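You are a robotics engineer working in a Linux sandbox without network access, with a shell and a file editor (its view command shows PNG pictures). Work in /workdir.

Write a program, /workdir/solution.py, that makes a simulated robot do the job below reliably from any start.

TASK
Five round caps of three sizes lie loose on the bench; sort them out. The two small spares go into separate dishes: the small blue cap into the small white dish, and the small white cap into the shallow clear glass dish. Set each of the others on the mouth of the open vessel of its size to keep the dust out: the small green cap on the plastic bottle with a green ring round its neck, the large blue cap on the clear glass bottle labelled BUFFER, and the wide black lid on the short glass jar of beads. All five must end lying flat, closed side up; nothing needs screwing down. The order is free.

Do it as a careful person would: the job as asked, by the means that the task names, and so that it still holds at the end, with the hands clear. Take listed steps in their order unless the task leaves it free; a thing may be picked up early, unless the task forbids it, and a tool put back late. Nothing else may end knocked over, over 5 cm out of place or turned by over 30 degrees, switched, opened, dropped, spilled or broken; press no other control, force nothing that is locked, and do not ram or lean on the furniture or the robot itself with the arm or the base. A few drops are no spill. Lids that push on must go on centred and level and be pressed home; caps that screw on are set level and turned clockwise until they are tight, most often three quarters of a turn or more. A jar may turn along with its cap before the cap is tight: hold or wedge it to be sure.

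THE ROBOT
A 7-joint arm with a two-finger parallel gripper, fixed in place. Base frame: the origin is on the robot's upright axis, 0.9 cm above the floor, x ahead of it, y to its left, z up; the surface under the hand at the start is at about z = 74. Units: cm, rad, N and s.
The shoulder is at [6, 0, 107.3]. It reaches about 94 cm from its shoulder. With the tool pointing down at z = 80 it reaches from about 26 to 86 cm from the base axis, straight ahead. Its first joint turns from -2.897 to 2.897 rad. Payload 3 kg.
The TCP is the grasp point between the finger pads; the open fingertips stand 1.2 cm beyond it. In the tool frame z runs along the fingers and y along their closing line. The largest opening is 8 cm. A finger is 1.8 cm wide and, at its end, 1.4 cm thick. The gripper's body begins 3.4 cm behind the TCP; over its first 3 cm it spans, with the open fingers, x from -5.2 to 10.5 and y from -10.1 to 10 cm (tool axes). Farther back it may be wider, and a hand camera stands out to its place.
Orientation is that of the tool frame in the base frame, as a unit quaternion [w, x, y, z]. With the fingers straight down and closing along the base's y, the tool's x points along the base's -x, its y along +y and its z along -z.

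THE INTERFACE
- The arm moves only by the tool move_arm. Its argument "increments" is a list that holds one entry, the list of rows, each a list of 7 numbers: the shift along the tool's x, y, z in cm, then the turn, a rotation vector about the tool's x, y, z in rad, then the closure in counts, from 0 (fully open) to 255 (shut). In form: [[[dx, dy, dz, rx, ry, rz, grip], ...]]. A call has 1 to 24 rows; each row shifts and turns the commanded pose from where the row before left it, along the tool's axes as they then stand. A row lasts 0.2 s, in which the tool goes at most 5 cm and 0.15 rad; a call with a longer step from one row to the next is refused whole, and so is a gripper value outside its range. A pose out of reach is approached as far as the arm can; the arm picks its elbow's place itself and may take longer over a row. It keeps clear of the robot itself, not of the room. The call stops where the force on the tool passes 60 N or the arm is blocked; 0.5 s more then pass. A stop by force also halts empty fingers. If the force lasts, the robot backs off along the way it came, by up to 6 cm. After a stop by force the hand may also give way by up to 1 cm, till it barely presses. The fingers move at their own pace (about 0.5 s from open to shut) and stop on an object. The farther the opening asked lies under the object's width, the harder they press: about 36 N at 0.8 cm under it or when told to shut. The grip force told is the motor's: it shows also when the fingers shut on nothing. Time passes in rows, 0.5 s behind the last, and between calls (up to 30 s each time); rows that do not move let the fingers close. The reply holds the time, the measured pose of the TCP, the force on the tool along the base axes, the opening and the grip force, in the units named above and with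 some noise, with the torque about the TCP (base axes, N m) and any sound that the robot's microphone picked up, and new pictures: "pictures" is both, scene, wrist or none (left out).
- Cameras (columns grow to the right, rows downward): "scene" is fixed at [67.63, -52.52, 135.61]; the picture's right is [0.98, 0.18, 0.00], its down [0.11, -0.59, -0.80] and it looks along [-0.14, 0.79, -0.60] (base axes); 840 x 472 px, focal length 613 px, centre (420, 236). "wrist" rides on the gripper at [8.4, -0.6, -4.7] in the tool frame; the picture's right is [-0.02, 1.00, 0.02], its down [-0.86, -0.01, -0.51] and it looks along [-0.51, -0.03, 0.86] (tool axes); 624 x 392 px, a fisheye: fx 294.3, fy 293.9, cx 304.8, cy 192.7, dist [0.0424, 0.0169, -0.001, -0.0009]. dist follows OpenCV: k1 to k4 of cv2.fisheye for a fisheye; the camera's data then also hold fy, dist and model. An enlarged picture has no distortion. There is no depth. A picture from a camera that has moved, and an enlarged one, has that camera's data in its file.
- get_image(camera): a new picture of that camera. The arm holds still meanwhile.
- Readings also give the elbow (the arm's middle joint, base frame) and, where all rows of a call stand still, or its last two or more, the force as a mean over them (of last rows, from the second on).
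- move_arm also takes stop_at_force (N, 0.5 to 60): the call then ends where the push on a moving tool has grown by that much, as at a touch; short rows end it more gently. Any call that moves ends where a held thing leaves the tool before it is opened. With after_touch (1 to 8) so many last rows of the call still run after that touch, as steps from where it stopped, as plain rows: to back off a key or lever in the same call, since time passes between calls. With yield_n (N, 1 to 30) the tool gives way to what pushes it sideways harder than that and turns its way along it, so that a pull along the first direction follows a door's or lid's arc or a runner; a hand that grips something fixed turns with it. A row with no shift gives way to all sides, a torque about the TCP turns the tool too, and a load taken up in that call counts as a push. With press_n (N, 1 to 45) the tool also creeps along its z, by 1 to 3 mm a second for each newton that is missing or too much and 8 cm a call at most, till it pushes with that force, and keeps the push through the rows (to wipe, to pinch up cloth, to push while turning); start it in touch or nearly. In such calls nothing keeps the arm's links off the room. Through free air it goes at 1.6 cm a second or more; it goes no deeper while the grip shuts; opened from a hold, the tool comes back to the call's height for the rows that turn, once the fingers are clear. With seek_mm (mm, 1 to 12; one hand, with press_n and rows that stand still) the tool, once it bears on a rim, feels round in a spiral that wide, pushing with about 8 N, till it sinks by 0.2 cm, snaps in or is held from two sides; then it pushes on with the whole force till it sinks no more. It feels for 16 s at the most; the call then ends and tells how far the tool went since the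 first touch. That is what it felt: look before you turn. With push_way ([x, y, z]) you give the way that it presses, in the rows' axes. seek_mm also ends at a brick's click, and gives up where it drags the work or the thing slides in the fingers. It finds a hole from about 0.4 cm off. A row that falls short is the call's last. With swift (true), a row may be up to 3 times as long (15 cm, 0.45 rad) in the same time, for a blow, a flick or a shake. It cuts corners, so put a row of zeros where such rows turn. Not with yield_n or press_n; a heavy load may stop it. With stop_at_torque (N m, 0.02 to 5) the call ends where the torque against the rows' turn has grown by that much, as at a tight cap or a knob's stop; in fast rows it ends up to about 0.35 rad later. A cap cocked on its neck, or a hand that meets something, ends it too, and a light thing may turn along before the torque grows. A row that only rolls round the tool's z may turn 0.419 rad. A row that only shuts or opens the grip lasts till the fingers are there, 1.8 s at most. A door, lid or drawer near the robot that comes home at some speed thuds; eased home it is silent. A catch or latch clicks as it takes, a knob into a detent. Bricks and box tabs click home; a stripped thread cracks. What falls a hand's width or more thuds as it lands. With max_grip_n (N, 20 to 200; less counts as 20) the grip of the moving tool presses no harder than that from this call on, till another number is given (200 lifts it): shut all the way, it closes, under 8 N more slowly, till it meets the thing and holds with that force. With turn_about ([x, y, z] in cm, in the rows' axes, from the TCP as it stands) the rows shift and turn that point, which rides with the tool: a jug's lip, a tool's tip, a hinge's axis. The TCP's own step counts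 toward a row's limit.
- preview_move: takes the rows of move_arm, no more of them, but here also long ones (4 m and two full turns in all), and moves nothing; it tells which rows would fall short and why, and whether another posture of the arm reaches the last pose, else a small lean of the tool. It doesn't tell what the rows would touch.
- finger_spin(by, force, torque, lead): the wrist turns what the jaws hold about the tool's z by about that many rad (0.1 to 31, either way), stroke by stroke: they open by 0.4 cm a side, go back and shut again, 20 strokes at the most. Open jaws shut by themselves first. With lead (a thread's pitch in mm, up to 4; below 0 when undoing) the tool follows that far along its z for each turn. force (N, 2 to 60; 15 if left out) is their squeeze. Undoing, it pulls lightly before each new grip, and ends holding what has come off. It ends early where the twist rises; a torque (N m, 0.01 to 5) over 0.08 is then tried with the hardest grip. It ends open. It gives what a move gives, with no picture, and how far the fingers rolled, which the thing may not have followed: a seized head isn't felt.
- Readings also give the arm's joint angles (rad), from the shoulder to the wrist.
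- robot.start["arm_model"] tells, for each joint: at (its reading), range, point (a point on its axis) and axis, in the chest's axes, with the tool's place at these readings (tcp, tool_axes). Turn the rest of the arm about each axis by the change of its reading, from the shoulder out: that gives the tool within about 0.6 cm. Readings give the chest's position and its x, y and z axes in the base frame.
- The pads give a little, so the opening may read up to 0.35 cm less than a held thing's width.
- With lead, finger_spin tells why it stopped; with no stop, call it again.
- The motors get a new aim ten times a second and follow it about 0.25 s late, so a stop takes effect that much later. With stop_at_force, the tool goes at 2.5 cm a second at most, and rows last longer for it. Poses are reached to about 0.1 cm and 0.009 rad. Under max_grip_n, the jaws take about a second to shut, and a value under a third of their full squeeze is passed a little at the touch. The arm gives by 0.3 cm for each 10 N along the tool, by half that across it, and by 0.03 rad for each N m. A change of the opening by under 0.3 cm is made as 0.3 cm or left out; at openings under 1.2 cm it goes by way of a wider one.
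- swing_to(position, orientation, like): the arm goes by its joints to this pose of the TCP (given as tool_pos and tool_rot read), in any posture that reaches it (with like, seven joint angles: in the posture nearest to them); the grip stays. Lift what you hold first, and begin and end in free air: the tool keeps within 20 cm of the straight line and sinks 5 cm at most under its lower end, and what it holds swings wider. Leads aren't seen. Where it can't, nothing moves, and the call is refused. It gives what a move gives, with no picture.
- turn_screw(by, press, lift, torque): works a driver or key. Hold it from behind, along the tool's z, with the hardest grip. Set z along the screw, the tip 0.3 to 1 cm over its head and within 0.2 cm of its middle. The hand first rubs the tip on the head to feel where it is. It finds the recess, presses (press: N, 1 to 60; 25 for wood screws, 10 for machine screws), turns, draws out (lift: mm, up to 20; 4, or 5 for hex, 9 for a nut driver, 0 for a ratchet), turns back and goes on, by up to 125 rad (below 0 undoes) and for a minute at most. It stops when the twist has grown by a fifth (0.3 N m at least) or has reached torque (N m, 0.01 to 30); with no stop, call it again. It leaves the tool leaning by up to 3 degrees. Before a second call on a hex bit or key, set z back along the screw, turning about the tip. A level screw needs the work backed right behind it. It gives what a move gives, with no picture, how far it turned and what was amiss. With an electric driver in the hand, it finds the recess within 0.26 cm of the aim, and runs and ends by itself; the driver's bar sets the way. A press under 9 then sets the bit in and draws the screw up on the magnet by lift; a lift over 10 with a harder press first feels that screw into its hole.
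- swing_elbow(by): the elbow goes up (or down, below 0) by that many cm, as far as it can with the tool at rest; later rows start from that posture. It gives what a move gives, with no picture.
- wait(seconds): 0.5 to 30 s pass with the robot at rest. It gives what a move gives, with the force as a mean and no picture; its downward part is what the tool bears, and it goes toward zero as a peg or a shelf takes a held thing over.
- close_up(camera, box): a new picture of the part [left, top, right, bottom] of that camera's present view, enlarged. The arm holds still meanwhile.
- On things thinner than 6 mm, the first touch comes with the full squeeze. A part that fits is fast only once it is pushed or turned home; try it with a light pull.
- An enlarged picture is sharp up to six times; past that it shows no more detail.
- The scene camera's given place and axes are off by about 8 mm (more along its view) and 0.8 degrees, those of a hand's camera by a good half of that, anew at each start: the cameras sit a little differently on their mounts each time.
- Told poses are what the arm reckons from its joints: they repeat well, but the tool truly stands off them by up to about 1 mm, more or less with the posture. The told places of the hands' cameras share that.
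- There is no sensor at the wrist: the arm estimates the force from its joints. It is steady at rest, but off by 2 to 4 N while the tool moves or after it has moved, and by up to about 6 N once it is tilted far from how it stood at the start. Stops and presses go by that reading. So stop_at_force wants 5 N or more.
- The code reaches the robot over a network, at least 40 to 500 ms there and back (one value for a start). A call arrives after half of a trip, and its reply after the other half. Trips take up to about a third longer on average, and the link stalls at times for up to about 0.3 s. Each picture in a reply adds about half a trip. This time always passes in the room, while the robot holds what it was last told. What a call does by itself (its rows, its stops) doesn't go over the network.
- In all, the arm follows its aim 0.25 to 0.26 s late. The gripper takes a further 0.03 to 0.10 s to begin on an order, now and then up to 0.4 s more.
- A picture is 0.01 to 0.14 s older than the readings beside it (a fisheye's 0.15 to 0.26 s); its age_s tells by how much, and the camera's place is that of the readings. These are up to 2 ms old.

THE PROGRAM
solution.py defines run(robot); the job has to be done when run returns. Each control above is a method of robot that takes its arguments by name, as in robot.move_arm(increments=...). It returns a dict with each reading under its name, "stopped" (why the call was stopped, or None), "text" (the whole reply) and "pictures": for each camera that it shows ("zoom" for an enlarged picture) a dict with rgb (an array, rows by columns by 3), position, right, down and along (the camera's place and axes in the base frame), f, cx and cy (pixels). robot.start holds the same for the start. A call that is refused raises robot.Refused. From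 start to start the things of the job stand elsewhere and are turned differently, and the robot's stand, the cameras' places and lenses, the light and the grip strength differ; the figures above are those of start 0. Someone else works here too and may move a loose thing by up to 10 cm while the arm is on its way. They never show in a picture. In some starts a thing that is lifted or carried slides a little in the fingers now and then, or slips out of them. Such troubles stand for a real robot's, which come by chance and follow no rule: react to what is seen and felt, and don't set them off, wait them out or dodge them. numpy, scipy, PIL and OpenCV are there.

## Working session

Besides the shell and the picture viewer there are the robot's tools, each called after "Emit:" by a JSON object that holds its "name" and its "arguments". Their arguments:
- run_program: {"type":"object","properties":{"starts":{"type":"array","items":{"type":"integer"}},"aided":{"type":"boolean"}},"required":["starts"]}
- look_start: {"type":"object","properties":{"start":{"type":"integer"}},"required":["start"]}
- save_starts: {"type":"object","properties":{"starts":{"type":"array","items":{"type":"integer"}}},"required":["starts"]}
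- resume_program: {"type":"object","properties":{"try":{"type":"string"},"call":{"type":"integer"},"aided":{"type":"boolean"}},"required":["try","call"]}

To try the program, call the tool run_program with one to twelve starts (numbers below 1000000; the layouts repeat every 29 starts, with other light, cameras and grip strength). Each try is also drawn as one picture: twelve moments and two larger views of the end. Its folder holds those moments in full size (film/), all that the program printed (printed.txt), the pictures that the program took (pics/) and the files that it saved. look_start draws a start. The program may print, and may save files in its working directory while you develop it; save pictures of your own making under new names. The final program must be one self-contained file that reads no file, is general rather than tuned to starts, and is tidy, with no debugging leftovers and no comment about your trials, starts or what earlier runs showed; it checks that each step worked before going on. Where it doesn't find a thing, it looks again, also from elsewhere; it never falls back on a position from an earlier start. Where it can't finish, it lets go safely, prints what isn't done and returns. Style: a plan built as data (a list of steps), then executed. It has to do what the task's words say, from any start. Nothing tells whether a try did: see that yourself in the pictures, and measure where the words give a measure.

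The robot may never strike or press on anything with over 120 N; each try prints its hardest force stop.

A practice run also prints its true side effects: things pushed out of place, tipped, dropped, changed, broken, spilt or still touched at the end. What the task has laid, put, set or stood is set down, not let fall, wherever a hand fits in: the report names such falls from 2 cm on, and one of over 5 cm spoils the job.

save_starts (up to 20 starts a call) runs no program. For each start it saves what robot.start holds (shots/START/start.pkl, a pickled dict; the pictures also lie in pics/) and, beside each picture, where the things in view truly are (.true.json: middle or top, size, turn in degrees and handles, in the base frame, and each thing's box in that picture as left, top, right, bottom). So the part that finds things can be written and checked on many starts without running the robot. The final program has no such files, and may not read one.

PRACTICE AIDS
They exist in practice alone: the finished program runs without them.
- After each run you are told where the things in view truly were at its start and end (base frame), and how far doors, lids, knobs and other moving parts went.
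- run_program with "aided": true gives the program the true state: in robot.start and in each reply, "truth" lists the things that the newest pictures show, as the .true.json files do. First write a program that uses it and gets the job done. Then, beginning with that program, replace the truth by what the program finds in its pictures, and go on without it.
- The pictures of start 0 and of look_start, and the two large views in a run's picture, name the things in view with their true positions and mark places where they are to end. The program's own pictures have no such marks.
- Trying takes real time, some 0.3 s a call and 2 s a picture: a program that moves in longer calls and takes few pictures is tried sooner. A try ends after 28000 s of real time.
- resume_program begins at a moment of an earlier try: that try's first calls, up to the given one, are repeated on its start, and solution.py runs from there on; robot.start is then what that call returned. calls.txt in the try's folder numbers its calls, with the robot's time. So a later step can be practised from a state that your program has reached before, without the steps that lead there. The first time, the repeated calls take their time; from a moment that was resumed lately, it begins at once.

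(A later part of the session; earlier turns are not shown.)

```bash
cd /workdir && cat parts/d_bench.py && sed -n 1,330p parts/e_job.py
```

```text
# ---------------------------------------------------------------- knowing the bench


class Grid:
    """A level grid over a part of the bench, on which views are laid over one another."""

    def __init__(self, area, cell):
        self.low, self.cell = area[0], cell
        self.knots = np.ceil((area[1] - self.low) / (8 * cell)).astype(int)

    def overlay(self, views, look, height):
        """The mean of the views' masks on the plane at that height, and how many views see each cell."""
        xs, ys = (self.low[i] + self.cell * (8 * np.arange(self.knots[i]) + 3.5) for i in (0, 1))
        points = np.stack(np.broadcast_arrays(xs[None], ys[:, None], height), axis=-1)
        total = count = 0
        for view in views:
            pixels = cv2.resize(view.project(points).astype(np.float32), None, fx=8, fy=8)
            total += cv2.remap(view.mask(look), pixels, None, cv2.INTER_LINEAR)
            count += cv2.remap(view.usable, pixels, None, cv2.INTER_LINEAR)
        return total / np.maximum(count, 3), count

    def band_mean(self, image, inner, outer):
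        """For each cell, the image's mean over the ring between these radii."""
        reach = int(outer / self.cell) + 2
        distance = np.hypot(*np.mgrid[-reach:reach + 1, -reach:reach + 1])
        kernel = np.minimum(outer / self.cell + 0.5 - distance, distance - inner / self.cell + 0.5).clip(0, 1)
        return cv2.filter2D(image, -1, kernel / kernel.sum(), borderType=cv2.BORDER_CONSTANT)

    def likeness(self, views, kind, height, scale):
        """For each cell, how well the views show that kind standing there on a bench of that height."""
        radius, band = kind.radius * scale, kind.band * scale
        look = "dark line" if kind.colour == "dark" and band else kind.colour
        level = kind.level + (kind.depth / 2 if kind.colour == "light" else 0)
        image, _ = self.overlay(views, look, height + level * scale)
        outside = self.band_mean(image, radius + 0.25, radius + 0.65)
        if not band:
            return self.band_mean(image, radius - 0.6, radius - 0.1) - outside
        inside = self.band_mean(image, radius - band - 0.6, radius - band - 0.2)
        return self.band_mean(image, radius - band, radius) - (inside + outside) / 2


class Bench:
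    """What is known of the bench within an area: its height, the things of the job and the clutter."""

    def __init__(self, area):
        self.area = area
        self.height, self.scale = None, 1.05
        self.things = {}
        self.stands = []         # places where things have stood, which are surely on the bench
        self.clutter = None      # distance to the other things, in cells of 1 cm (z, y, x)

    def find_height(self, views, heights):
        """Takes the height at which the views agree best on the coloured caps."""
        grid = Grid(self.area, 0.4)
        kinds = [kind for kind in KINDS.values() if kind.form == "cap" and kind.colour in ("blue", "green")]
        self.height = max(heights, key=lambda height: sum(
            grid.likeness(views, kind, height, self.scale).max() for kind in kinds))

    def candidates(self, views, kind, count=6):
        """The likeliest places of that kind, each with its likeness."""
        grid = Grid(self.area, 0.14 if kind.band else 0.25)
        sizes = self.scale * (np.linspace(0.94, 1.06, 7) if kind.band else np.ones(1))
        scores = np.array([grid.likeness(views, kind, self.height, size) for size in sizes])
        best, found = scores.max(0), []
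        for _ in range(count):
            row, column = np.unravel_index(best.argmax(), best.shape)
            size = sizes[scores[:, row, column].argmax()]
            centre = at_height(grid.low + grid.cell * np.array([column, row]), self.height + kind.level * size)
            found.append((best[row, column], Thing(kind, centre, size)))
            cv2.circle(best, (int(column), int(row)), int(2.5 / grid.cell), -1, -1)
        return found

    def identify(self, views, kind, slack):
        """The thing of that kind in the views, or None; slack widens the bounds on its height and size."""
        taken = [thing for thing in self.things.values() if kind.form != "cap" or thing.kind.form == "cap"]
        guesses = [(likeness, guess) for likeness, guess in self.candidates(views, kind) if likeness > 0.15
                   and all(np.linalg.norm(guess.centre - other.centre) > 2.5 or abs(guess.radius - other.radius) > 1.3
                           for other in taken)]
        best, best_score = None, 1.05
        for likeness, guess in guesses:
            thing, support = fit(guess, views, slack * doubts(aside=0.5, height=0.4, size=0.04))
            error = max(abs(thing.foot - self.height) / (0.8 + 0.03 * kind.level), abs(thing.scale / self.scale - 1) / 0.09)
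            if error < slack and support > 0.6 / slack and likeness + support * slack > best_score:
                best, best_score = thing, likeness + support * slack
        if best is None and kind.form == "cap" and guesses and slack == 1:
            on_edge = [replace(guess, centre=at_height(guess.centre, self.height + guess.radius), axis=heading(yaw))
                       for _, guess in guesses[:3] for yaw in np.radians(np.arange(0, 180, 30))]
            thing, support = best_fit(on_edge, views, doubts(aside=0.7, height=0.1, size=0.01, spin=0.3))
            best = thing if support > 0.6 else None
        return best

    def find(self, views, names, slack=1):
        """Looks for the named things anew; what is not seen is forgotten."""
        for name in names:
            self.things.pop(name, None)
        for name in filter(names.__contains__, KINDS):
            thing = self.identify(views, KINDS[name], slack)
            if thing:
                self.things[name] = thing

    def adjust(self, views):
        """Fits the known things and the camera's mount together, and takes the bench's height from them."""
        fits = fit_all(list(self.things.values()), views, doubts(aside=1.0, height=1.0, size=0.05),
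                       (1.0, 0.7, 0.5, 0.3, 0.2, 0.12), mount_doubt=(0.4, 0.4, 0.4, 0.008, 0.008, 0.008))
        self.things = {name: thing for name, (thing, supports) in zip(self.things, fits) if np.sort(supports)[-2] > 0.6}
        if self.things:
            self.height = np.median([thing.foot for thing in self.things.values()])
            self.scale = np.median([thing.scale for thing in self.things.values()])

    def map_clutter(self, views):
        """Whatever else stands about shows as edges on which the views agree."""
        grid, heights = Grid(self.area, 1 / 3), 0
        for level in np.arange(1, 32, 0.5):
            agreement, count = grid.overlay(views, "edge", self.height + level)
            _, labels, stats, _ = cv2.connectedComponentsWithStats(((agreement > 0.85) & (count > 5.5)).astype(np.uint8))
            heights = np.where((labels > 0) & (stats[:, cv2.CC_STAT_AREA] > 12)[labels], level, heights)
        heights = ndimage.maximum_filter(heights, 3)[::3, ::3]
        places = grid.low + np.stack(np.indices(heights.shape)[::-1], axis=-1)
        for thing in self.things.values():
            heights[apart(places, thing.centre) < max(column[2] for column in thing.columns()) + 2.5] = 0
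        flare = -4.5 * np.hypot(*np.mgrid[-3:4, -3:4])      # a flask is wider at its foot than at its rim
        heights = ndimage.grey_dilation(heights, structure=flare)
        heights[0, 0] = 1
        self.clutter = ndimage.distance_transform_edt(np.arange(45)[:, None, None] >= heights)

    def gap_to_clutter(self, points):
        cells = (points - at_height(self.area[0], self.height))[..., ::-1]
        return ndimage.map_coordinates(self.clutter, np.moveaxis(cells, -1, 0), order=1, mode="nearest") - 0.5

    def gap_to_things(self, points, but=()):
        """Distance from each point to the nearest thing of the job."""
        nearest = np.full(points.shape[:-1], 20.0)
        for name, thing in self.things.items():
            for x, y, radius, top in thing.columns() if name not in but else ():
                aside, above = np.hypot(points[..., 0] - x, points[..., 1] - y) - radius, points[..., 2] - top
                outside = np.hypot(np.maximum(aside, 0), np.maximum(above, 0))
                nearest = np.minimum(nearest, outside + np.minimum(np.maximum(aside, above), 0))
        return nearest

    def free_spots(self, model, but, count=8):
        """Places on the bench, within easy reach, with the most room round them."""
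        rim = cv2.convexHull(np.array(self.stands)[:, :2].astype(np.float32))
        spots = np.array([(x, y, self.height) for x in np.arange(*self.area[:, 0], 2.0) for y in np.arange(*self.area[:, 1], 2.0)
                          if cv2.pointPolygonTest(rim, (float(x), float(y)), False) >= 0])
        low, high = (np.minimum(self.gap_to_things(spots + level * UP, but), self.gap_to_clutter(spots + level * UP))
                     for level in (0.5, 12))
        scores = 3 * np.minimum(low, 9) + np.minimum(high, 18) - 0.2 * np.abs(model.polar(spots)[1] - 58)
        chosen = []
        for _ in range(count):
            chosen.append(spots[scores.argmax()])
            scores[apart(spots, chosen[-1]) < 5] = -np.inf
        return chosen


# ---------------------------------------------------------------- the job

YAWS = np.radians(np.arange(0, 360, 6))
TILTS = np.radians([0, 12, 20, 25, 30, 35, 40, 45, 50])
BEST_TILT = np.radians(20)          # a cap that stands along the pads' grooves is apt to cling to them
TILT_COSTS = np.maximum(2.2 * (BEST_TILT - TILTS), 0.5 * (TILTS - BEST_TILT))
TURNING_TILTS = np.radians([53, 30, 5, -15, -32])
LOOK_BACK = 6.0                     # from this far back, the camera looks down past the fingers
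JAW_ROOM, RELEASE = 1.4, 0.7        # how much wider than a cap the jaws open to take it, and to let it go
FULL_BITE, SMALL_BITE = 1.4, 0.55   # how far down a cap's side the fingers reach
ROOMY, SNUG, TIGHT = 1.0, 0.5, 0.2  # marks of attitudes, roughly their gap to the nearest thing
SEAT_TRIES = [np.zeros(3), *0.1 * heading(np.arange(6) * np.pi / 3), *0.2 * heading(np.arange(10) * np.pi / 5), np.zeros(3)]

# Viewpoints: bearing off the middle of the work, distance from the shoulder, the hand's roll, its tilt.
FIRST_LOOKS = [(bearing, 46, -np.pi, 0.45) for bearing in np.linspace(-0.6, 0.6, 5)]
MORE_LOOKS = ([(bearing, 70, -np.pi, 0.7) for bearing in np.linspace(0.52, -0.52, 6)]
              + [(bearing, 57, -np.pi, 0.6) for bearing in np.linspace(-0.62, 0.62, 6)]
              + [(0.3, 55, -1.6, 0.3), (0.15, 56, 0.0, 0.5), (-0.15, 60, 0.0, 0.0), (-0.3, 55, 1.5, 0.3)])


def grip_point(cap, bite, yaw, tilt):
    """Where the TCP goes so that the fingers reach that far down the cap's side."""
    tip = np.maximum(cap.half_height - bite - 1.2 * np.abs(np.sin(tilt)), 0.3 - cap.half_height)
    return cap.centre + np.multiply.outer(tip + finger_drop(tilt), UP) - 0.5 * np.sin(tilt)[..., None] * heading(yaw)


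def bite_for(home):
    """The fingers do not fit into the bowl, so its cap is held by the very top."""
    return SMALL_BITE if home.kind.form == "bowl" else FULL_BITE


def on_mouth(cap, home):
    """The cap as it stands, level, with its lower edge at the height of the mouth."""
    return replace(cap, centre=at_height(home.centre, home.mouth + cap.depth / 2), axis=UP)


def seated(cap, home):
    """The cap as it lies in the end."""
    return replace(cap, centre=on_mouth(cap, home).centre - home.kind.sink * home.scale * UP, axis=UP)


class Job:
    """Carries out the steps of the plan; a step that does not work out raises Trouble."""

    def __init__(self, robot):
        self.arm = Arm(robot)
        self.model = self.arm.model
        self.eye = Eye(robot, self.arm)
        self.start_height = self.arm.position[2]
        scene = robot.start["pictures"]["scene"]
        drop = self.start_height - 33 - scene["position"][2]
        self.bearing = self.model.polar(scene["position"] + np.multiply(scene["along"], drop / scene["along"][2]))[0]
        corners = [self.model.point_at(self.bearing + bearing, distance, 0)[:2]
                   for bearing in np.linspace(-1.1, 1.1, 9) for distance in (25, 104)]
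        self.bench = Bench(np.array([np.min(corners, 0), np.max(corners, 0)]))
        self.placed = {}        # cap: home, for the caps that are set down there
        self.grip = None        # the held cap's name, the cap, and the tool's pose when it was measured
        self.stale = True       # whether things may stand otherwise than when last surveyed

    @property
    def travel_height(self):
        if self.bench.height is None:
            return self.start_height
        return self.bench.height + self.bench.scale * max(kind.top for kind in KINDS.values()) + 6.5

    @property
    def held(self):
        """The cap in the fingers, where it is now."""
        return self.grip and self.grip[1].carried(self.grip[2], self.arm.pose)

    @property
    def level_tilt(self):
        """The tilt at which the held cap is level."""
        x, _, z = self.held.axis @ self.arm.axes
        return wrap(2 * np.arctan2(x, -z)) / 2

    def tool_for(self, centre, yaw, tilt):
        """Where the TCP is when the held cap's middle is there."""
        return centre - tool_axes(yaw, tilt) @ ((self.held.centre - self.arm.position) @ self.arm.axes)

    # ------------------------------------------------------------ looking

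    def tour(self, looks, height, swing=0.0):
        """Pictures from those of the viewpoints that are in reach."""
        self.arm.rise_to(self.travel_height)
        views = []
        for bearing, distance, roll, tilt in looks:
            bearing += self.bearing + swing
            route = self.arm.route(self.model.point_at(bearing, distance, height), bearing + np.pi - roll, tilt)
            if self.arm.can_follow(route):
                self.arm.follow(route)
                views.append(self.eye.look(self.held))
        if len(views) < 2:
            raise Trouble("the viewpoints are out of reach")
        return views

    def find_bench(self):
        """Finds the bench's height and the camera's true place by the coloured caps; gives the views."""
        bench, views = self.bench, [self.eye.look()]
        caps = [name for name, kind in KINDS.items() if kind.form == "cap"]
        for swing in (0.0, 0.45, -0.45):
            views += self.tour(FIRST_LOOKS, self.start_height - 2, swing)
            bench.find_height(views, self.start_height - np.arange(20, 52))
            bench.find(views, [name for name in caps if KINDS[name].colour in ("blue", "green")], slack=3)
            if bench.things:
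                bench.adjust(views)
            if len(bench.things) >= 2:
                bearings = [self.model.polar(thing.centre)[0] for thing in bench.things.values()]
                self.bearing = (self.bearing + np.mean(bearings)) / 2
                views += self.tour(MORE_LOOKS, self.travel_height + 6)
                bench.adjust(views)
                bench.find(views, caps, slack=2)
                bench.adjust(views)
                return views
            bench.height = None
        raise Trouble("no caps are to be seen")

    def survey(self):
        """Finds all that is not yet done with; what does not show is looked for from other places too."""
        bench = self.bench
        names = [name for name in KINDS if name not in (*self.placed, *self.placed.values(), self.grip and self.grip[0])]
        first_time = bench.height is None
        views = self.find_bench() if first_time else self.tour(FIRST_LOOKS + MORE_LOOKS, self.travel_height + 6)
        bench.find(views, names)
        missing = [name for name in names if name not in bench.things]
        if missing:
            views = self.tour(FIRST_LOOKS + MORE_LOOKS, self.travel_height + 3, swing=0.1)
            bench.find(views, missing)
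        elif first_time:
            bench.adjust(views)
        bench.stands += [thing.centre for thing in bench.things.values()]
        bench.map_clutter(views)
        self.stale = False

    def known(self, name):
        if name not in self.bench.things:
            raise Trouble(f"the {name} is not to be found")
        return self.bench.things[name]

    def pinpoint(self, name, views):
        """Adds a close view of the thing to the views, and measures it by them."""
        guess = self.known(name)
        views.append(self.eye.close_up(guess, self.held))
        doubt = doubts(aside=0.5, height=0.15, size=0.03, spin=0.2)
        guess, support = best_fit(round_about(guess, 0.7), views[:1], doubt)
        thing, supports = fit_all([guess], views, doubt, (0.4, 0.2, 0.12))[0]
        in_sight = find_edges(views[-1], thing, 0.12).sought > 30
        if support < 0.5 or (in_sight and supports[-1] < 0.25):
            raise Trouble(f"the {name} is no longer where it was seen")
        self.bench.things[name] = thing
        return thing

    def check_vessels(self):
        """Makes sure that the open vessels in sight stand where the hand's way was planned for."""
        view = self.eye.look(self.held)
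        for name, thing in self.bench.things.items():
            if (thing.kind.form == "vessel" and name not in self.placed.values() and apart(thing.centre, view.position) < 22
                    and find_edges(view, thing, 0.6).sought > 60 and fit(thing, [view], doubts(0.5, 0.3))[1] < 0.3):
                raise Trouble(f"the {name} is no longer where it was seen")

    def check_grip(self):
        """Measures how the cap sits in the fingers now."""
        name, cap = self.grip[0], self.held
        views = [self.eye.close_up(cap)]
        if not self.arm.holds_something:
            raise Trouble(f"the {name} is not in the fingers")
        seen, support = fit(cap, views, doubts(aside=0.1, height=0.1), (0.2, 0.12))
        if support < 0.85 or np.linalg.norm(seen.centre - cap.centre) > 0.15:
            turned = [replace(cap, axis=turn(angle * self.arm.axes[:, 1]) @ cap.axis) for angle in (0, 0.3, -0.3, 0.6, -0.6)]
            slid, slid_support = best_fit(turned, views, doubts(aside=0.5, height=0.5, lean=0.2, spin=0.2))
            if slid_support > support:
                seen, support = slid, slid_support
        if support > 0.55:
            self.grip = name, seen, self.arm.pose

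    # ------------------------------------------------------------ choosing the hand's attitude

    def gaps(self, positions, yaws, tilts, outline, but=()):
        """For each pose, the gap between the arm (with that outline of the hand) and all else, and the joints' room."""
        room, joints = self.model.solve(positions, yaws, tilts)
        hand = positions[:, None] + outline @ tool_axes(yaws, tilts).transpose(0, 2, 1)
        forearm, radii = self.model.forearm(joints), FOREARM[:, 2] + 0.5
        things, clutter = (np.minimum(gap(hand).min(1), (gap(forearm) - radii).min(1))
                           for gap in (partial(self.bench.gap_to_things, but=but), self.bench.gap_to_clutter))
        clutter = np.maximum(clutter, 0.5 + 0.2 * clutter)      # the map shows the clutter larger than it is
        return np.minimum.reduce([things, clutter, (forearm[..., 2] - radii).min(1) - self.bench.height]), room

    def marks(self, tool_at, tilts, opening, but):
        """For each tilt and yaw, how good that attitude is at the place tool_at(yaw, tilt); -inf if out of reach."""
        tilts, yaws = (grid.ravel() for grid in np.meshgrid(tilts, YAWS, indexing="ij"))
        low = tool_at(yaws, tilts)
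        high = low * (1, 1, 0) + self.travel_height * UP
        gap, room = self.gaps(low, yaws, tilts, hand_points(opening), but)
        for positions in (high, high - LOOK_BACK * heading(yaws)):
            room = np.minimum(room, self.model.solve(positions, yaws, tilts)[0])
        marks = np.minimum(gap, 1.4) + 0.04 * np.minimum(gap, 6) + 0.5 * (np.minimum(room, 0.5) - 0.5)
        return np.where(room > 0.08, marks, -np.inf).reshape(-1, len(YAWS))

    def kept_low(self, route, margin=2):
        """The route with the held cap as near to the bench as the things on it allow, so that it cannot fall far."""
        positions, axes = map(np.array, zip(self.arm.pose, *route))
        cap = (self.held.edge_points()[::10] - self.arm.position) @ self.arm.axes
        outline = np.vstack([hand_points(self.arm.width), cap])
        needed, free = np.full(len(axes), self.travel_height), np.ones(len(axes), bool)
        for height in np.linspace(self.travel_height, self.bench.height + 1.5 - (axes[:, 2] @ cap.T).min(), 12)[1:]:
            gap, room = self.gaps(positions * (1, 1, 0) + height * UP, *attitude(axes), outline)
            free &= (gap > margin) & (room > 0.08)
            needed[free] = height
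        needed[-1] = max(needed[-1], positions[-1, 2])
        needed = ndimage.grey_closing(ndimage.maximum_filter1d(needed, 3), 5)
        poses = [self.arm.pose]
        for position, height, turned in zip(positions, needed, axes):
            poses += glide(poses[-1], (at_height(position, height), turned), 2.0)
        return poses[1:]

    def go_over(self, tool_at, tilt, marks):
        """Travels to where the camera looks down on the place, in the best yaw that the arm accepts."""
        self.arm.rise_to(self.travel_height)
        for index in np.argsort(-marks)[:min(12, (marks > TIGHT).sum())]:
            yaw = YAWS[index]
            low, axes = tool_at(yaw, tilt), tool_axes(yaw, tilt)
            high = at_height(low, self.travel_height)
            route = self.arm.route(high - LOOK_BACK * heading(yaw), yaw, tilt)
            if self.arm.can_follow(route + glide((high, axes), (low, axes), 3.0)):
                self.arm.follow(route)
                self.check_vessels()
                return yaw
        raise Trouble("no attitude of the hand reaches there")

    def come_down(self, goal):
        """From the place of the look, goes over the goal and down to it."""
        self.arm.line(at_height(goal, self.arm.position[2]))
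        self.arm.lower_to(goal)

    def choose_grip(self, name, home_name):
        """How to take the cap: the bite, the tilt, the marks of the yaws, and what has to be done
        with it then, if it cannot go to its home in that grip."""
        cap, home = self.known(name), self.known(home_name)
        opening = 2 * cap.radius + JAW_ROOM
        facing = heading(YAWS) @ cap.axis if cap.on_edge else -np.ones(len(YAWS))
        if not cap.upright:
            turning = self.marks(partial(grip_point, cap, cap.radius), TURNING_TILTS, opening, [name]).min(0)
            turning[facing > -0.997] = -np.inf
            if turning.max() > SNUG:
                return cap.radius, TURNING_TILTS[0], turning, self.tip_over
        taking = self.marks(partial(grip_point, cap, FULL_BITE), TILTS, opening, [name])
        taking[:, np.abs(facing) < 0.997] = -np.inf
        putting = self.marks(partial(grip_point, seated(cap, home), bite_for(home)), TILTS, opening, [name, home_name])
        if home.kind.form == "bowl" and putting[TILTS <= BEST_TILT].max() > TIGHT:
            putting[TILTS > BEST_TILT] = -np.inf      # a steeper hand keeps the cap too far from the bowl's floor
        if min(taking.max(), putting.max()) < TIGHT:
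            raise Trouble("there is no room or reach for the hand")
        both = np.minimum(taking.max(1), putting.max(1))
        best = (np.where(both > TIGHT, both, -np.inf) - TILT_COSTS).argmax()
        if cap.upright and both[best] > max(TIGHT, min(ROOMY, taking.max(), putting.max()) - 0.3):
            return bite_for(home), TILTS[best], taking[best], None
        best = (np.where(taking.max(1) > TIGHT, taking.max(1), -np.inf) - TILT_COSTS).argmax()
        return FULL_BITE, TILTS[best], taking[best], self.lay_aside

    # ------------------------------------------------------------ handling

    def pick_up(self, name, bite, tilt, marks):
        """Goes to the cap and lifts it, unless it proves to lie the other way up; tells which."""
        cap, views = self.known(name), []
        yaw = self.go_over(partial(grip_point, cap, bite), tilt, marks)
        self.arm.set_opening(2 * cap.radius + JAW_ROOM)
        cap = self.pinpoint(name, views)
        if not cap.on_edge and cap.upright == (hollowness(views[0], cap) > HOLLOW):
            self.bench.things[name] = replace(cap, axis=-cap.axis)
            return False
        self.come_down(grip_point(cap, bite, yaw, tilt) + (cap.half_height + 3) * UP)
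        cap = self.pinpoint(name, views)
        self.arm.home_in(grip_point(cap, bite, yaw, tilt))
        self.arm.set_opening(0)
        if abs(self.arm.width - 2 * cap.radius) > 0.45:
            self.arm.set_opening(2 * cap.radius + JAW_ROOM)
            raise Trouble(f"the fingers did not close on the {name}")
        self.grip = name, self.bench.things.pop(name), self.arm.pose
        self.arm.line(self.arm.position + 2 * UP, step=0.7)
        self.check_grip()
        return True

    def clings(self):
        """Whether the cap that was held is seen to hang on one of the opened fingers."""
        cap = self.held
        view, play = self.eye.close_up(cap), self.arm.width / 2 - cap.radius
        for side in (-1, 1):
            guess = replace(cap, centre=cap.centre + side * play * self.arm.axes[:, 1])
            seen, support = fit(guess, [view], doubts(aside=0.3, height=0.3, lean=0.08), (0.4, 0.25, 0.12))
            if support > 0.6 and np.linalg.norm(seen.centre - guess.centre) < 0.5:
                return True
        return False

    def let_go(self):
        """Opens the fingers and lifts them a little. A cap that comes along is wiped off on what bore it."""
        name, cap, place = self.grip[0], self.held, self.arm.position
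        self.arm.set_opening(self.arm.width + RELEASE)
        for depth in (0.1, 0.2, 0.3):
            self.arm.line(place + 1.3 * UP, step=0.4)
            if not self.clings():
                self.grip, self.bench.things[name] = None, cap
                return
            self.arm.wipe(place - depth * UP)
        self.arm.set_opening(0)
        raise Trouble(f"the {name} clings to a finger")

    def set_on_bench(self):
        """Lowers the held cap till the bench bears it, and lets go."""
        if not self.arm.feel_down(self.held.centre[2] - self.held.half_height - self.bench.height + 1.2):
            raise Trouble("the bench is not felt under the cap")
        name, cap = self.grip[0], self.held
        self.let_go()
        axis = cap.axis * ((1, 1, 0) if cap.lean > 1.25 else UP)
        cap = replace(cap, axis=axis / np.linalg.norm(axis))
        self.bench.things[name] = replace(cap, centre=at_height(cap.centre, self.bench.height + cap.half_height))

    def lay_aside(self):
        """Lays the held cap on a free spot, where it can be turned or taken in another way."""
        name, cap = self.grip[0], self.held
        tilt = np.clip(self.arm.yaw_and_tilt[1] if cap.lean > 1.25 else self.level_tilt, TILTS[0], TILTS[-1])
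        options = []
        for spot in self.bench.free_spots(self.model, [name]):
            tool_at = partial(self.tool_for, spot + cap.depth / 2 * UP)
            marks = self.marks(tool_at, [tilt, *TURNING_TILTS], 2 * cap.radius + JAW_ROOM, [name])
            options.append((10 * min(marks[0].max(), ROOMY) + max(marks[1:].min(0).max(), -3), tool_at, marks[0]))
        _, tool_at, marks = max(options, key=lambda option: option[0])
        yaw = self.go_over(tool_at, tilt, marks)
        self.come_down(tool_at(yaw, tilt) + (cap.radius + 0.5) * UP)
        self.check_grip()
        self.set_on_bench()
```

```bash
cd /workdir && sed -n 330,800p parts/e_job.py
```

```text
        self.set_on_bench()

    def tip_over(self):
        """Gives the held cap a quarter turn, as far as the camera stays clear of the bench, and sets it down."""
        yaw, _ = self.arm.yaw_and_tilt
        for tilt in TURNING_TILTS[0] - np.radians(np.arange(90, 50, -1)):
            axes = tool_axes(yaw, tilt)
            cap = self.held.carried(self.arm.pose, (np.zeros(3), axes))
            if (hand_points(0) @ axes[2]).min() > cap.centre[2] - cap.half_height + 0.2:
                break
        self.arm.line(self.arm.position + UP, axes)
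        self.set_on_bench()

    # ------------------------------------------------------------ the steps

    def take(self, name, home):
        """Picks the cap up, closed side up and in a grip that will do for its home."""
        self.free_hand()
        for _ in range(10):
            if self.stale:
                self.survey()
            bite, tilt, marks, remedy = self.choose_grip(name, home)
            if self.pick_up(name, bite, tilt, marks):
                if remedy is None:
                    return
                remedy()
        raise Trouble(f"the {name} could not be taken the right way up")

    def put(self, name, home_name):
        """Carries the held cap to its home, sets it down and draws the hand up."""
        home, views = self.known(home_name), []
        tilt = self.level_tilt
        tool_at = partial(self.tool_for, seated(self.held, home).centre)
        yaw = self.go_over(tool_at, tilt, self.marks(tool_at, [tilt], self.arm.width + JAW_ROOM, [home_name])[0])
        home = self.pinpoint(home_name, views)
        self.come_down(self.tool_for(on_mouth(self.held, home).centre, yaw, tilt) + 4 * UP)
        home = self.pinpoint(home_name, views)
        sink = home.kind.sink * home.scale
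        for shift in SEAT_TRIES:
            self.arm.line(at_height(self.arm.position, self.tool_for(on_mouth(self.held, home).centre, yaw, tilt)[2] + 1.5))
            self.check_grip()
            if abs(self.level_tilt - tilt) > 0.03:
                tilt = self.level_tilt
                self.arm.line(self.tool_for(on_mouth(self.held, home).centre, yaw, tilt) + 1.5 * UP, tool_axes(yaw, tilt))
            rim = self.arm.position + on_mouth(self.held, home).centre - self.held.centre + shift
            if home.kind.form == "bowl":
                self.arm.home_in(at_height(rim, home.mouth + 0.2 + finger_drop(tilt)))
                break
            self.arm.home_in(rim + 0.45 * UP)
            if not self.arm.feel_down(sink + 1.5):
                raise Trouble(f"the {home_name} is not felt under the {name}")
            if rim[2] - self.arm.position[2] > sink / 2:
                break
        self.let_go()
        self.placed[name] = home_name
        self.arm.line(self.arm.position + 3 * UP, step=0.7)
        self.arm.rise_to(self.travel_height)
        self.arm.line(self.arm.position - LOOK_BACK * heading(yaw))

    def confirm(self, name, home_name):
        """Makes sure that a cap that was set down lies in or on its home, flat and closed side up."""
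        if name not in self.placed:
            return
        cap = seated(self.known(name), self.known(home_name))
        if apart(cap.centre, self.arm.position) > LOOK_BACK + 2:
            bearing, distance = self.model.polar(cap.centre)
            self.arm.rise_to(self.travel_height)
            self.arm.follow(self.arm.route(self.model.point_at(bearing, np.clip(distance - 9, 44, 80), self.travel_height + 2),
                                           bearing, np.interp(distance, (50, 85), (0.3, 0.8))))
        view = self.eye.close_up(cap)
        seen, support = best_fit(round_about(cap, 0.8, 1.7), [view], doubts(aside=0.6, height=0.2, lean=0.08))
        if support < 0.5 or apart(seen.centre, cap.centre) > 2.6 or abs(seen.centre[2] - cap.centre[2]) > 1.8:
            del self.placed[name]
            raise Trouble(f"the {name} is not seen at the {home_name}")
        if seen.lean > 0.25 or hollowness(view, seen) > HOLLOW:
            del self.placed[name]
            raise Trouble(f"the {name} does not lie flat with its closed side up")

    def withdraw(self):
        """Brings the hand up and back, clear of everything."""
        self.free_hand()
        bearing, _ = self.model.polar(self.arm.position)
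        self.arm.follow(self.arm.route(self.model.point_at(bearing, 48, self.travel_height + 8), self.arm.yaw_and_tilt[0], 0.0))

    def free_hand(self):
        """Raises the hand, after laying a cap that it still holds on the bench."""
        if self.grip:
            self.arm.rest(1.0)
            if self.arm.holds_something:
                self.survey()
                self.lay_aside()
            self.grip = None
        self.arm.rise_to(self.travel_height)
        self.arm.set_opening(FULL_OPENING)


# ---------------------------------------------------------------- the plan

GOALS = [("small blue cap", "white dish"), ("small white cap", "glass dish"), ("black lid", "bead jar"),
         ("large blue cap", "buffer bottle"), ("small green cap", "plastic bottle")]
MOST_ROUNDS = 5


def make_plan(goals):
    """The steps for these goals, each the name of a method of Job with its arguments."""
    sorting = [(action, goal) for goal in goals for action in ("take", "put", "confirm")]
    review = [("confirm", goal) for goal in reversed(GOALS) if goal != goals[-1]]
    return [("survey", ())] + sorting + review + [("withdraw", ())]


def execute(plan, job):
    """Runs the steps; after one that fails, the others of its goal are left for the next round."""
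    failed = []
    for action, goal in plan:
        try:
            if goal not in failed:
                getattr(job, action)(*goal)
        except (Trouble, job.arm.robot.Refused) as trouble:
            print(f"Step '{' '.join((action, *goal[:1]))}' failed: {trouble}")
            failed.append(goal)
            job.stale = True


def run(robot):
    job, goals = Job(robot), GOALS
    for _ in range(MOST_ROUNDS):
        execute(make_plan(goals), job)
        goals = [(cap, home) for cap, home in GOALS if cap not in job.placed]
        if not goals:
            print("All five caps are sorted.")
            return
    print("Not done: " + "; ".join(f"the {cap} is not on or in the {home}" for cap, home in goals))
```

```bash
cd /workdir && for f in tail.py v.sh ed.py load.py logs.py mont.py truth.py t7.py t10.py; do echo "=== $f"; cat dev/$f; done
```

```text
=== tail.py


# ======== development wrapper
import pickle as _pk, contextlib as _cl, time as _tm, traceback as _tb
_N=dict(zip(('green','blue','large','white','lid','dish','petri','sample','buffer','jar'),KINDS));_n={v:k for k,v in _N.items()}
_T={};_LOG=[];_S={}
def _name(things,T):
    caps=[t for t in things if t['name']=='bottle cap']
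    for t in things:
        n=t['name']
        if 'size' not in t: continue
        if n=='bottle cap':
            if len(caps)==3: n=['blue','white','green'][[id(c) for c in caps].index(id(t))]
            else:
                j=_S.get('job');P={k:np.array(T[k]['centre']) for k in('blue','white','green') if k in T}
                if j and j.grip and _n[j.grip[0]] in P:P[_n[j.grip[0]]]=j.arm.position
                if not P:continue
                n=min(P,key=lambda k:np.linalg.norm(P[k]-t['centre']))
        n={'weighing dish':'dish','petri dish':'petri','sample bottle':'sample','cap':'large','lab bottle':'buffer','jar lid':'lid','bead jar':'jar'}.get(n,n)
        if n not in _N: n+=str(np.round(t['centre'][:2]))
        if n in T and np.linalg.norm(np.array(T[n]['centre'])-t['centre'])>.6 and abs(T[n]['centre'][2]-t['centre'][2])<.2 and not(_S.get('job') and _S['job'].grip and _n[_S['job'].grip[0]]==n):print('   TRUTH MOVED',n,T[n]['centre'],t['centre'],t['tilt'])
        T[n]=t
def _err(name,t):
    o=f'{_n[name]} {t.centre} s={t.scale:.3f} lean={np.degrees(t.lean):.1f}'
    if _n[name] in _T:
        u=_T[_n[name]];o+=f" err {t.centre[:2]-u['centre'][:2]} z {(t.centre[2]-u['centre'][2]) if t.kind.form=='cap' else t.mouth-u['foot_top_z'][1]:.2f} tilt {u['tilt']}"
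    return o
class _Robot:
    def __init__(s,r):s.r=r;s.start=r.start;s.Refused=r.Refused;s.last=r.start;s.keep(r.start);s.n=0
    def keep(s,r):
        if 'tool_pos' in r:s.last=r
        _name(r.get('truth') or [],_T)
        for c,P in (r.get('pictures') or {}).items():
            P=dict(P);P['rgb']=cv2.imencode('.png',P['rgb'])[1];j=_S.get('job')
            _LOG.append(dict(tag=_S.get('tag','start'),cam=c,pic=P,T=dict(_T),tool=tool_frame(s.last),width=s.last['width'],mount=j.eye.mount.copy() if j else np.zeros(6)))
    def __getattr__(s,k):
        def f(**a):
            r=getattr(s.r,k)(**a);s.keep(r);s.n+=1
            if k=='preview_move' and 'fall short' in r['text']:print('   PREVIEW',r['text'][:200])
            if r.get('stopped'):print('   STOP',r['stopped'][:110],r['tool_pos'],r['ft_force'],r['width'])
            return r
        return f
def _trace(name,after=None):
    f=getattr(Job,name)
    def g(self,*a,**k):
        old=_S.get('tag');_S['tag']=name+' '+' '.join(_n[x] for x in a if isinstance(x,str));_S['job']=self
        if after is None:print(_S['tag'],'| t=%.0f call %d pic %d'%(self.arm.reply['clock'],self.arm.robot.n,len(_LOG)),flush=True)
        try:r=f(self,*a,**k)
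        finally:_S['tag']=old
        if after:print('  ',name,after(self,a,r),flush=True)
        return r
    setattr(Job,name,g)
for _k in('take','put','confirm','lay_aside','tip_over','withdraw'):_trace(_k)
_trace('survey',lambda j,a,r:f"mount {j.eye.mount[:3]} {np.degrees(j.eye.mount[3:])} bench {j.bench.height:.2f} scale {j.bench.scale:.3f} missing {[n for n in KINDS if n not in j.bench.things]}\n      "+'\n      '.join(_err(n,t) for n,t in j.bench.things.items()))
_trace('pinpoint',lambda j,a,r:_err(a[0],r)+f' sup {np.array([find_edges(v,r,.12).support(r) for v in a[1]])} pic {len(_LOG)-1}'+(f' hollow {hollowness(a[1][-1],r):.2f}' if r.kind.form=='cap' else ''))
_trace('check_grip',lambda j,a,r:_err(j.grip[0],j.held)+f' local {(j.held.centre-j.arm.position)@j.arm.axes} level {np.degrees(j.level_tilt):.1f} w {j.arm.width} sup {_S.get("sup"):.2f} pic {len(_LOG)-1}')
_trace('choose_grip',lambda j,a,r:f'tilt {np.degrees(r[1]):.0f} mark {r[2].max():.2f} direct {r[3] is None}')
_trace('go_over',lambda j,a,r:f'roll {j.model.roll(j.model.polar(j.arm.position)[0],r):.2f} tilt {np.degrees(a[1]):.0f} mark {a[2].max():.2f}')
_trace('clings',lambda j,a,r:f'{r} sup {_S["sup"]:.2f} truth '+str({k:v for k,v in _T.get(_n[j.grip[0]],{}).items() if k in('centre','tilt')}))
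_trace('let_go',lambda j,a,r:f'at {j.arm.position}')
_fd=Arm.feel_down
def _feel(s,d):
    z=s.position[2];r=_fd(s,d);print('   feel',r,'%.2f'%(z-s.position[2]-.45));return r
Arm.feel_down=_feel
_fit=fit
def fit(*a,**k):
    r=_fit(*a,**k);_S['sup']=r[1];return r
_bf=best_fit
def best_fit(g,v,d):
    r=_bf(g,v,d)
    if _S['tag'].startswith(('confirm','check_grip','let_go')):print('   best_fit',r[0].centre-g[0].centre,'lean %.1f sup %.2f hollow %.2f'%(np.degrees(r[0].lean),r[1],hollowness(v[0],r[0])))
    return r
_run=run
def run(robot):
    np.set_printoptions(precision=2,suppress=True,linewidth=200)
    with open('out.txt','w') as f,_cl.redirect_stdout(f):
        try:_run(_Robot(robot))
        except Exception:_tb.print_exc(file=f)
        finally:_pk.dump(_LOG,open('log.pkl','wb'))
    L=open('out.txt').read().splitlines()
    print('\n'.join([l[:150] for l in L if l.startswith('Step')][:6]+L[-1:]))
=== v.sh
#!/bin/bash
# compact view of a run's log
grep -v "^      " /workdir/runs/$1/out.txt | sed -e 's/the force on the tool changed by as much as was asked; the commanded pose now lies on the ro/force/; s/; the commanded pose is now the measured one//' | cut -c1-${2:-170}
=== ed.py
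def sub(f,*prs):
    f='/workdir/'+f;s=open(f).read()
    for a,b in zip(prs[::2],prs[1::2]):
        assert s.count(a)==1,(f,a,s.count(a))
        s=s.replace(a,b)
    open(f,'w').write(s)
=== load.py
import os
os.environ['OMP_NUM_THREADS']='1';os.environ['OPENBLAS_NUM_THREADS']='1'
for f in ('a_head','b_arm','c_see','d_bench','e_job'):exec(open(f'/workdir/parts/{f}.py').read())
from logs import *
import time,sys
np.set_printoptions(precision=2,suppress=True,linewidth=200)
N=dict(zip(('green','blue','large','white','lid','dish','petri','sample','buffer','jar'),KINDS))
def mkview(e,mount,margin=.6):
    v=View(e['pic'],e['tool'][1],mount if e['cam']!='scene' else np.zeros(6));p,R=e['tool'];j=e['width']/2;m=margin
    if e['cam']!='scene':
        for s in(-1,1):
            v.hide(p+box_points((-.9-m,.9+m),(s*(j-m),s*(j+1.4+m)),(1.2+m,-.9),9)@R.T)
            v.hide(p+np.vstack([box_points((-.9-m,.9+m),(s*(j-m),s*(j+1.4+m)),(-.5,-.9),9),box_points((-1.1-m,1.1+m),(s*(j+1-m),s*(j+2.7+m)),(-2.5,-3.5),9)])@R.T)
    return v
def truething(T,n):
    k=KINDS[N[n]];s=T['sample']['size'][2]/14.8
    return Thing(k,np.r_[T[n]['centre'][:2],T[n]['foot_top_z'][0]+k.level*s],s)
def draw(v,t,reach=.12,w=None,size=400):
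    im=v.rgb[...,::-1].astype(np.uint8).copy();e=find_edges(v,t,reach);m=e.misses(t)
    c=v.project(t.centre);h=(w or t.radius*1.6)*v.pixels_per_cm(t.centre);k=size/2/h
    M=np.array([[k,0,size/2-k*c[0]],[0,k,size/2-k*c[1]]]);im=cv2.warpAffine(im,M,(size,size),flags=cv2.INTER_CUBIC)
    f=lambda p:tuple(int(x) for x in np.round((M@np.r_[p,1])*16).clip(-1e6,1e6))
    P=v.project(t.edge_points())
    for p in P[::5]:cv2.circle(im,f(p),6,(0,255,255),-1,cv2.LINE_AA,4)
    for p,n,d in zip(e.pixels,e.normals,m):cv2.circle(im,f(p),24,(0,0,255),-1,cv2.LINE_AA,4)
    cv2.putText(im,'%.2f'%support(e,t),(5,20),0,.6,(0,255,255),2)
    return im
=== logs.py
import pickle,cv2,glob,numpy as np
from mont import mont
def loadlog(d):
    L=pickle.load(open(glob.glob(f'/workdir/runs/{d}/log.pkl')[-1],'rb'))
    for e in L:e['pic']['rgb']=cv2.imdecode(e['pic']['rgb'],1)
    return L
def bgr(e,t=None):
    i=e['pic']['rgb'][...,::-1].copy();cv2.putText(i,t or e['tag'],(5,20),0,.7,(0,255,255),2);return i
=== mont.py
import sys,cv2,numpy as np
def mont(ims,cols,scale=1):
    h=max(i.shape[0] for i in ims);w=max(i.shape[1] for i in ims)
    rows=(len(ims)+cols-1)//cols
    o=np.zeros((rows*h,cols*w,3),np.uint8)
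    for k,i in enumerate(ims):
        if i.ndim==2:i=np.dstack([i]*3)
        o[k//cols*h:k//cols*h+i.shape[0],k%cols*w:k%cols*w+i.shape[1]]=i
    if scale!=1:o=cv2.resize(o,None,fx=scale,fy=scale,interpolation=cv2.INTER_AREA if scale<1 else cv2.INTER_CUBIC)
    return o
if __name__=='__main__':
    out=sys.argv[1];cols=int(sys.argv[2]);sc=float(sys.argv[3])
    ims=[]
    for f in sys.argv[4:]:
        i=cv2.imread(f);cv2.putText(i,f[-40:],(5,15),0,0.5,(0,255,255),1);ims.append(i)
    cv2.imwrite(out,mont(ims,cols,sc))
=== truth.py
import json,pickle,numpy as np
def name_things(things):
    "names in order: blue small, dish, white, petri, green, ..."
    out={};prev=None
    caps=[t for t in things if t['name']=='bottle cap']
    for i,t in enumerate(things):
        n=t['name']
        if n=='bottle cap':
            nx=things[i+1]['name'] if i+1<len(things) else ''
            if len(caps)==3: n=['blue','white','green'][[id(c) for c in caps].index(id(t))]
            else: n={'weighing dish':'blue','petri dish':'white','sample bottle':'green'}.get(nx,'cap?')
        n={'weighing dish':'dish','petri dish':'petri','sample bottle':'sample','cap':'large','lab bottle':'buffer','jar lid':'lid','bead jar':'jar'}.get(n,n)
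        while n in out:n+='+'
        out[n]=t
    return out
def load(s):
    st=pickle.load(open(f'/workdir/shots/{s}/start.pkl','rb'))
    T={}
    for c in ('wrist','scene'):
        T.update(name_things(json.load(open(f'/workdir/shots/{s}/pics/000_{c}.true.json'))['things']))
    return st,T
=== t7.py
exec(open('load.py').read())
from truth import load
class R:pass
def mkjob(s):
    st,T=load(s);r=R();r.start=st;j=Job(r);b=j.bench
    b.height=T['sample']['foot_top_z'][0];b.scale=T['sample']['size'][2]/14.8
    b.things={N[n]:truething(T,n) for n in N if n in T};b.stands=[t.centre for t in b.things.values()]
    g=Grid(b.area,1/3);H=np.zeros((g.knots[1]*8//3+1,g.knots[0]*8//3+1));P=g.low+np.stack(np.indices(H.shape)[::-1],-1)
    for n,t in T.items():
        if n not in N and 'size' in t and abs(t['foot_top_z'][0]-b.height)<1:H[apart(P,np.array(t['centre']))<t['size'][0]/2]=t['size'][2]
    H[0,0]=1;b.clutter=ndimage.distance_transform_edt(np.arange(45)[:,None,None]>=H)
    return j,T
if __name__=='__main__':
  for s in range(int(sys.argv[1]),29,2):
    j,T=mkjob(s);o=f'{s:2d}'
    for name,hn in GOALS:
        if name not in j.bench.things or hn not in j.bench.things:o+=' | -';continue
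        cap,home=j.known(name),j.known(hn);op=2*cap.radius+JAW_ROOM;TL=np.radians([20,25,30,40,50])
        a=j.marks(partial(grip_point,cap,bite_for(home)),TL,op,[name]).max(1)
        b=j.marks(partial(grip_point,on_mouth(cap,home).changed(-home.kind.sink*np.eye(7)[2]),bite_for(home)),TL,op,[name,hn]).max(1)
        f=j.marks(partial(grip_point,cap,cap.radius),TURNING_TILTS,op,[name])
        m=np.minimum(a,b);o+=' | %4.1f %4.1f@%d f%4.1f'%(m[0],m.max(),np.degrees(TL[(m-.5*TL).argmax()])+.1,f.min(0).max())
    print(o,flush=True)
=== t10.py
exec(open('t7.py').read().split("if __name__")[0])
def setpose(j,p,A,w):
    x,y,z,q=Rotation.from_matrix(A).as_quat();j.arm.reply=dict(tool_pos=p,tool_rot=[q,x,y,z],width=w)
_col=Thing.columns;EX=[0]
Thing.columns=lambda s:[(x,y,r+(EX[0] if s.kind.form=='vessel' else 0),t) for x,y,r,t in _col(s)]
for s in range(int(sys.argv[1]),29,2):
    j,T=mkjob(s);o=f'{s:2d}'
    for name,hn in GOALS:
        EX[0]=0
        try:bite,tilt,m,rem=j.choose_grip(name,hn)
        except Trouble as e:o+=' | NONE';continue
        cap,home=j.known(name),j.known(hn);yaw=YAWS[m.argmax()];A=tool_axes(yaw,tilt);g=grip_point(cap,bite,yaw,tilt)
        j.grip=name,j.bench.things.pop(name),(g,A);setpose(j,g+2*UP,A,2*cap.radius)
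        ta=partial(j.tool_for,seated(cap,home).centre);pm=j.marks(ta,[tilt],2*cap.radius+1.4,[hn])[0]
        y2=YAWS[(pm-.06*np.abs(wrap(YAWS-yaw))).argmax()]
        goal=j.tool_for(on_mouth(cap,home).centre,y2,tilt)+2.5*UP-LOOK_BACK*heading(y2);o+=' | %2d %.1f %.1f%s:'%(np.degrees(tilt)+.1,m.max(),pm.max(),'R' if rem else '')
        for EX[0] in(0,3,6):
            P=np.array([p for p,_ in j.kept_low(j.arm.route(goal,y2,tilt))]);o+=' %4.1f'%(P[:,2]-g[2]).mean()
        j.grip=None;j.bench.things[name]=seated(cap,home)
    print(o,flush=True)
```

```bash
cd /workdir && ls runs/016_start12 runs/016_start12/pics | head -40; ls shots | head -50; ls shots/1 shots/1/pics
```

```text
runs/016_start12:
calls.txt
film
film.png
log.pkl
out.txt
pics
printed.txt
solution.py

runs/016_start12/pics:
000_scene.json
000_scene.png
000_wrist.json
000_wrist.png
002_wrist.json
002_wrist.png
008_wrist.json
008_wrist.png
013_wrist.json
013_wrist.png
017_wrist.json
017_wrist.png
022_wrist.json
022_wrist.png
026_wrist.json
026_wrist.png
031_wrist.json
031_wrist.png
036_wrist.json
036_wrist.png
040_wrist.json
040_wrist.png
045_wrist.json
045_wrist.png
049_wrist.json
049_wrist.png
054_wrist.json
054_wrist.png
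058_wrist.json
0
1
10
1015
1016
1017
11
12
13
14
15
16
17
18
19
2
20
21
22
23
24
25
26
27
28
29
3
30
31
4
5
58
59
6
60
7
8
9
shots/1:
pics
start.pkl

shots/1/pics:
000_scene.json
000_scene.png
000_scene.true.json
000_wrist.json
000_wrist.png
000_wrist.true.json
```

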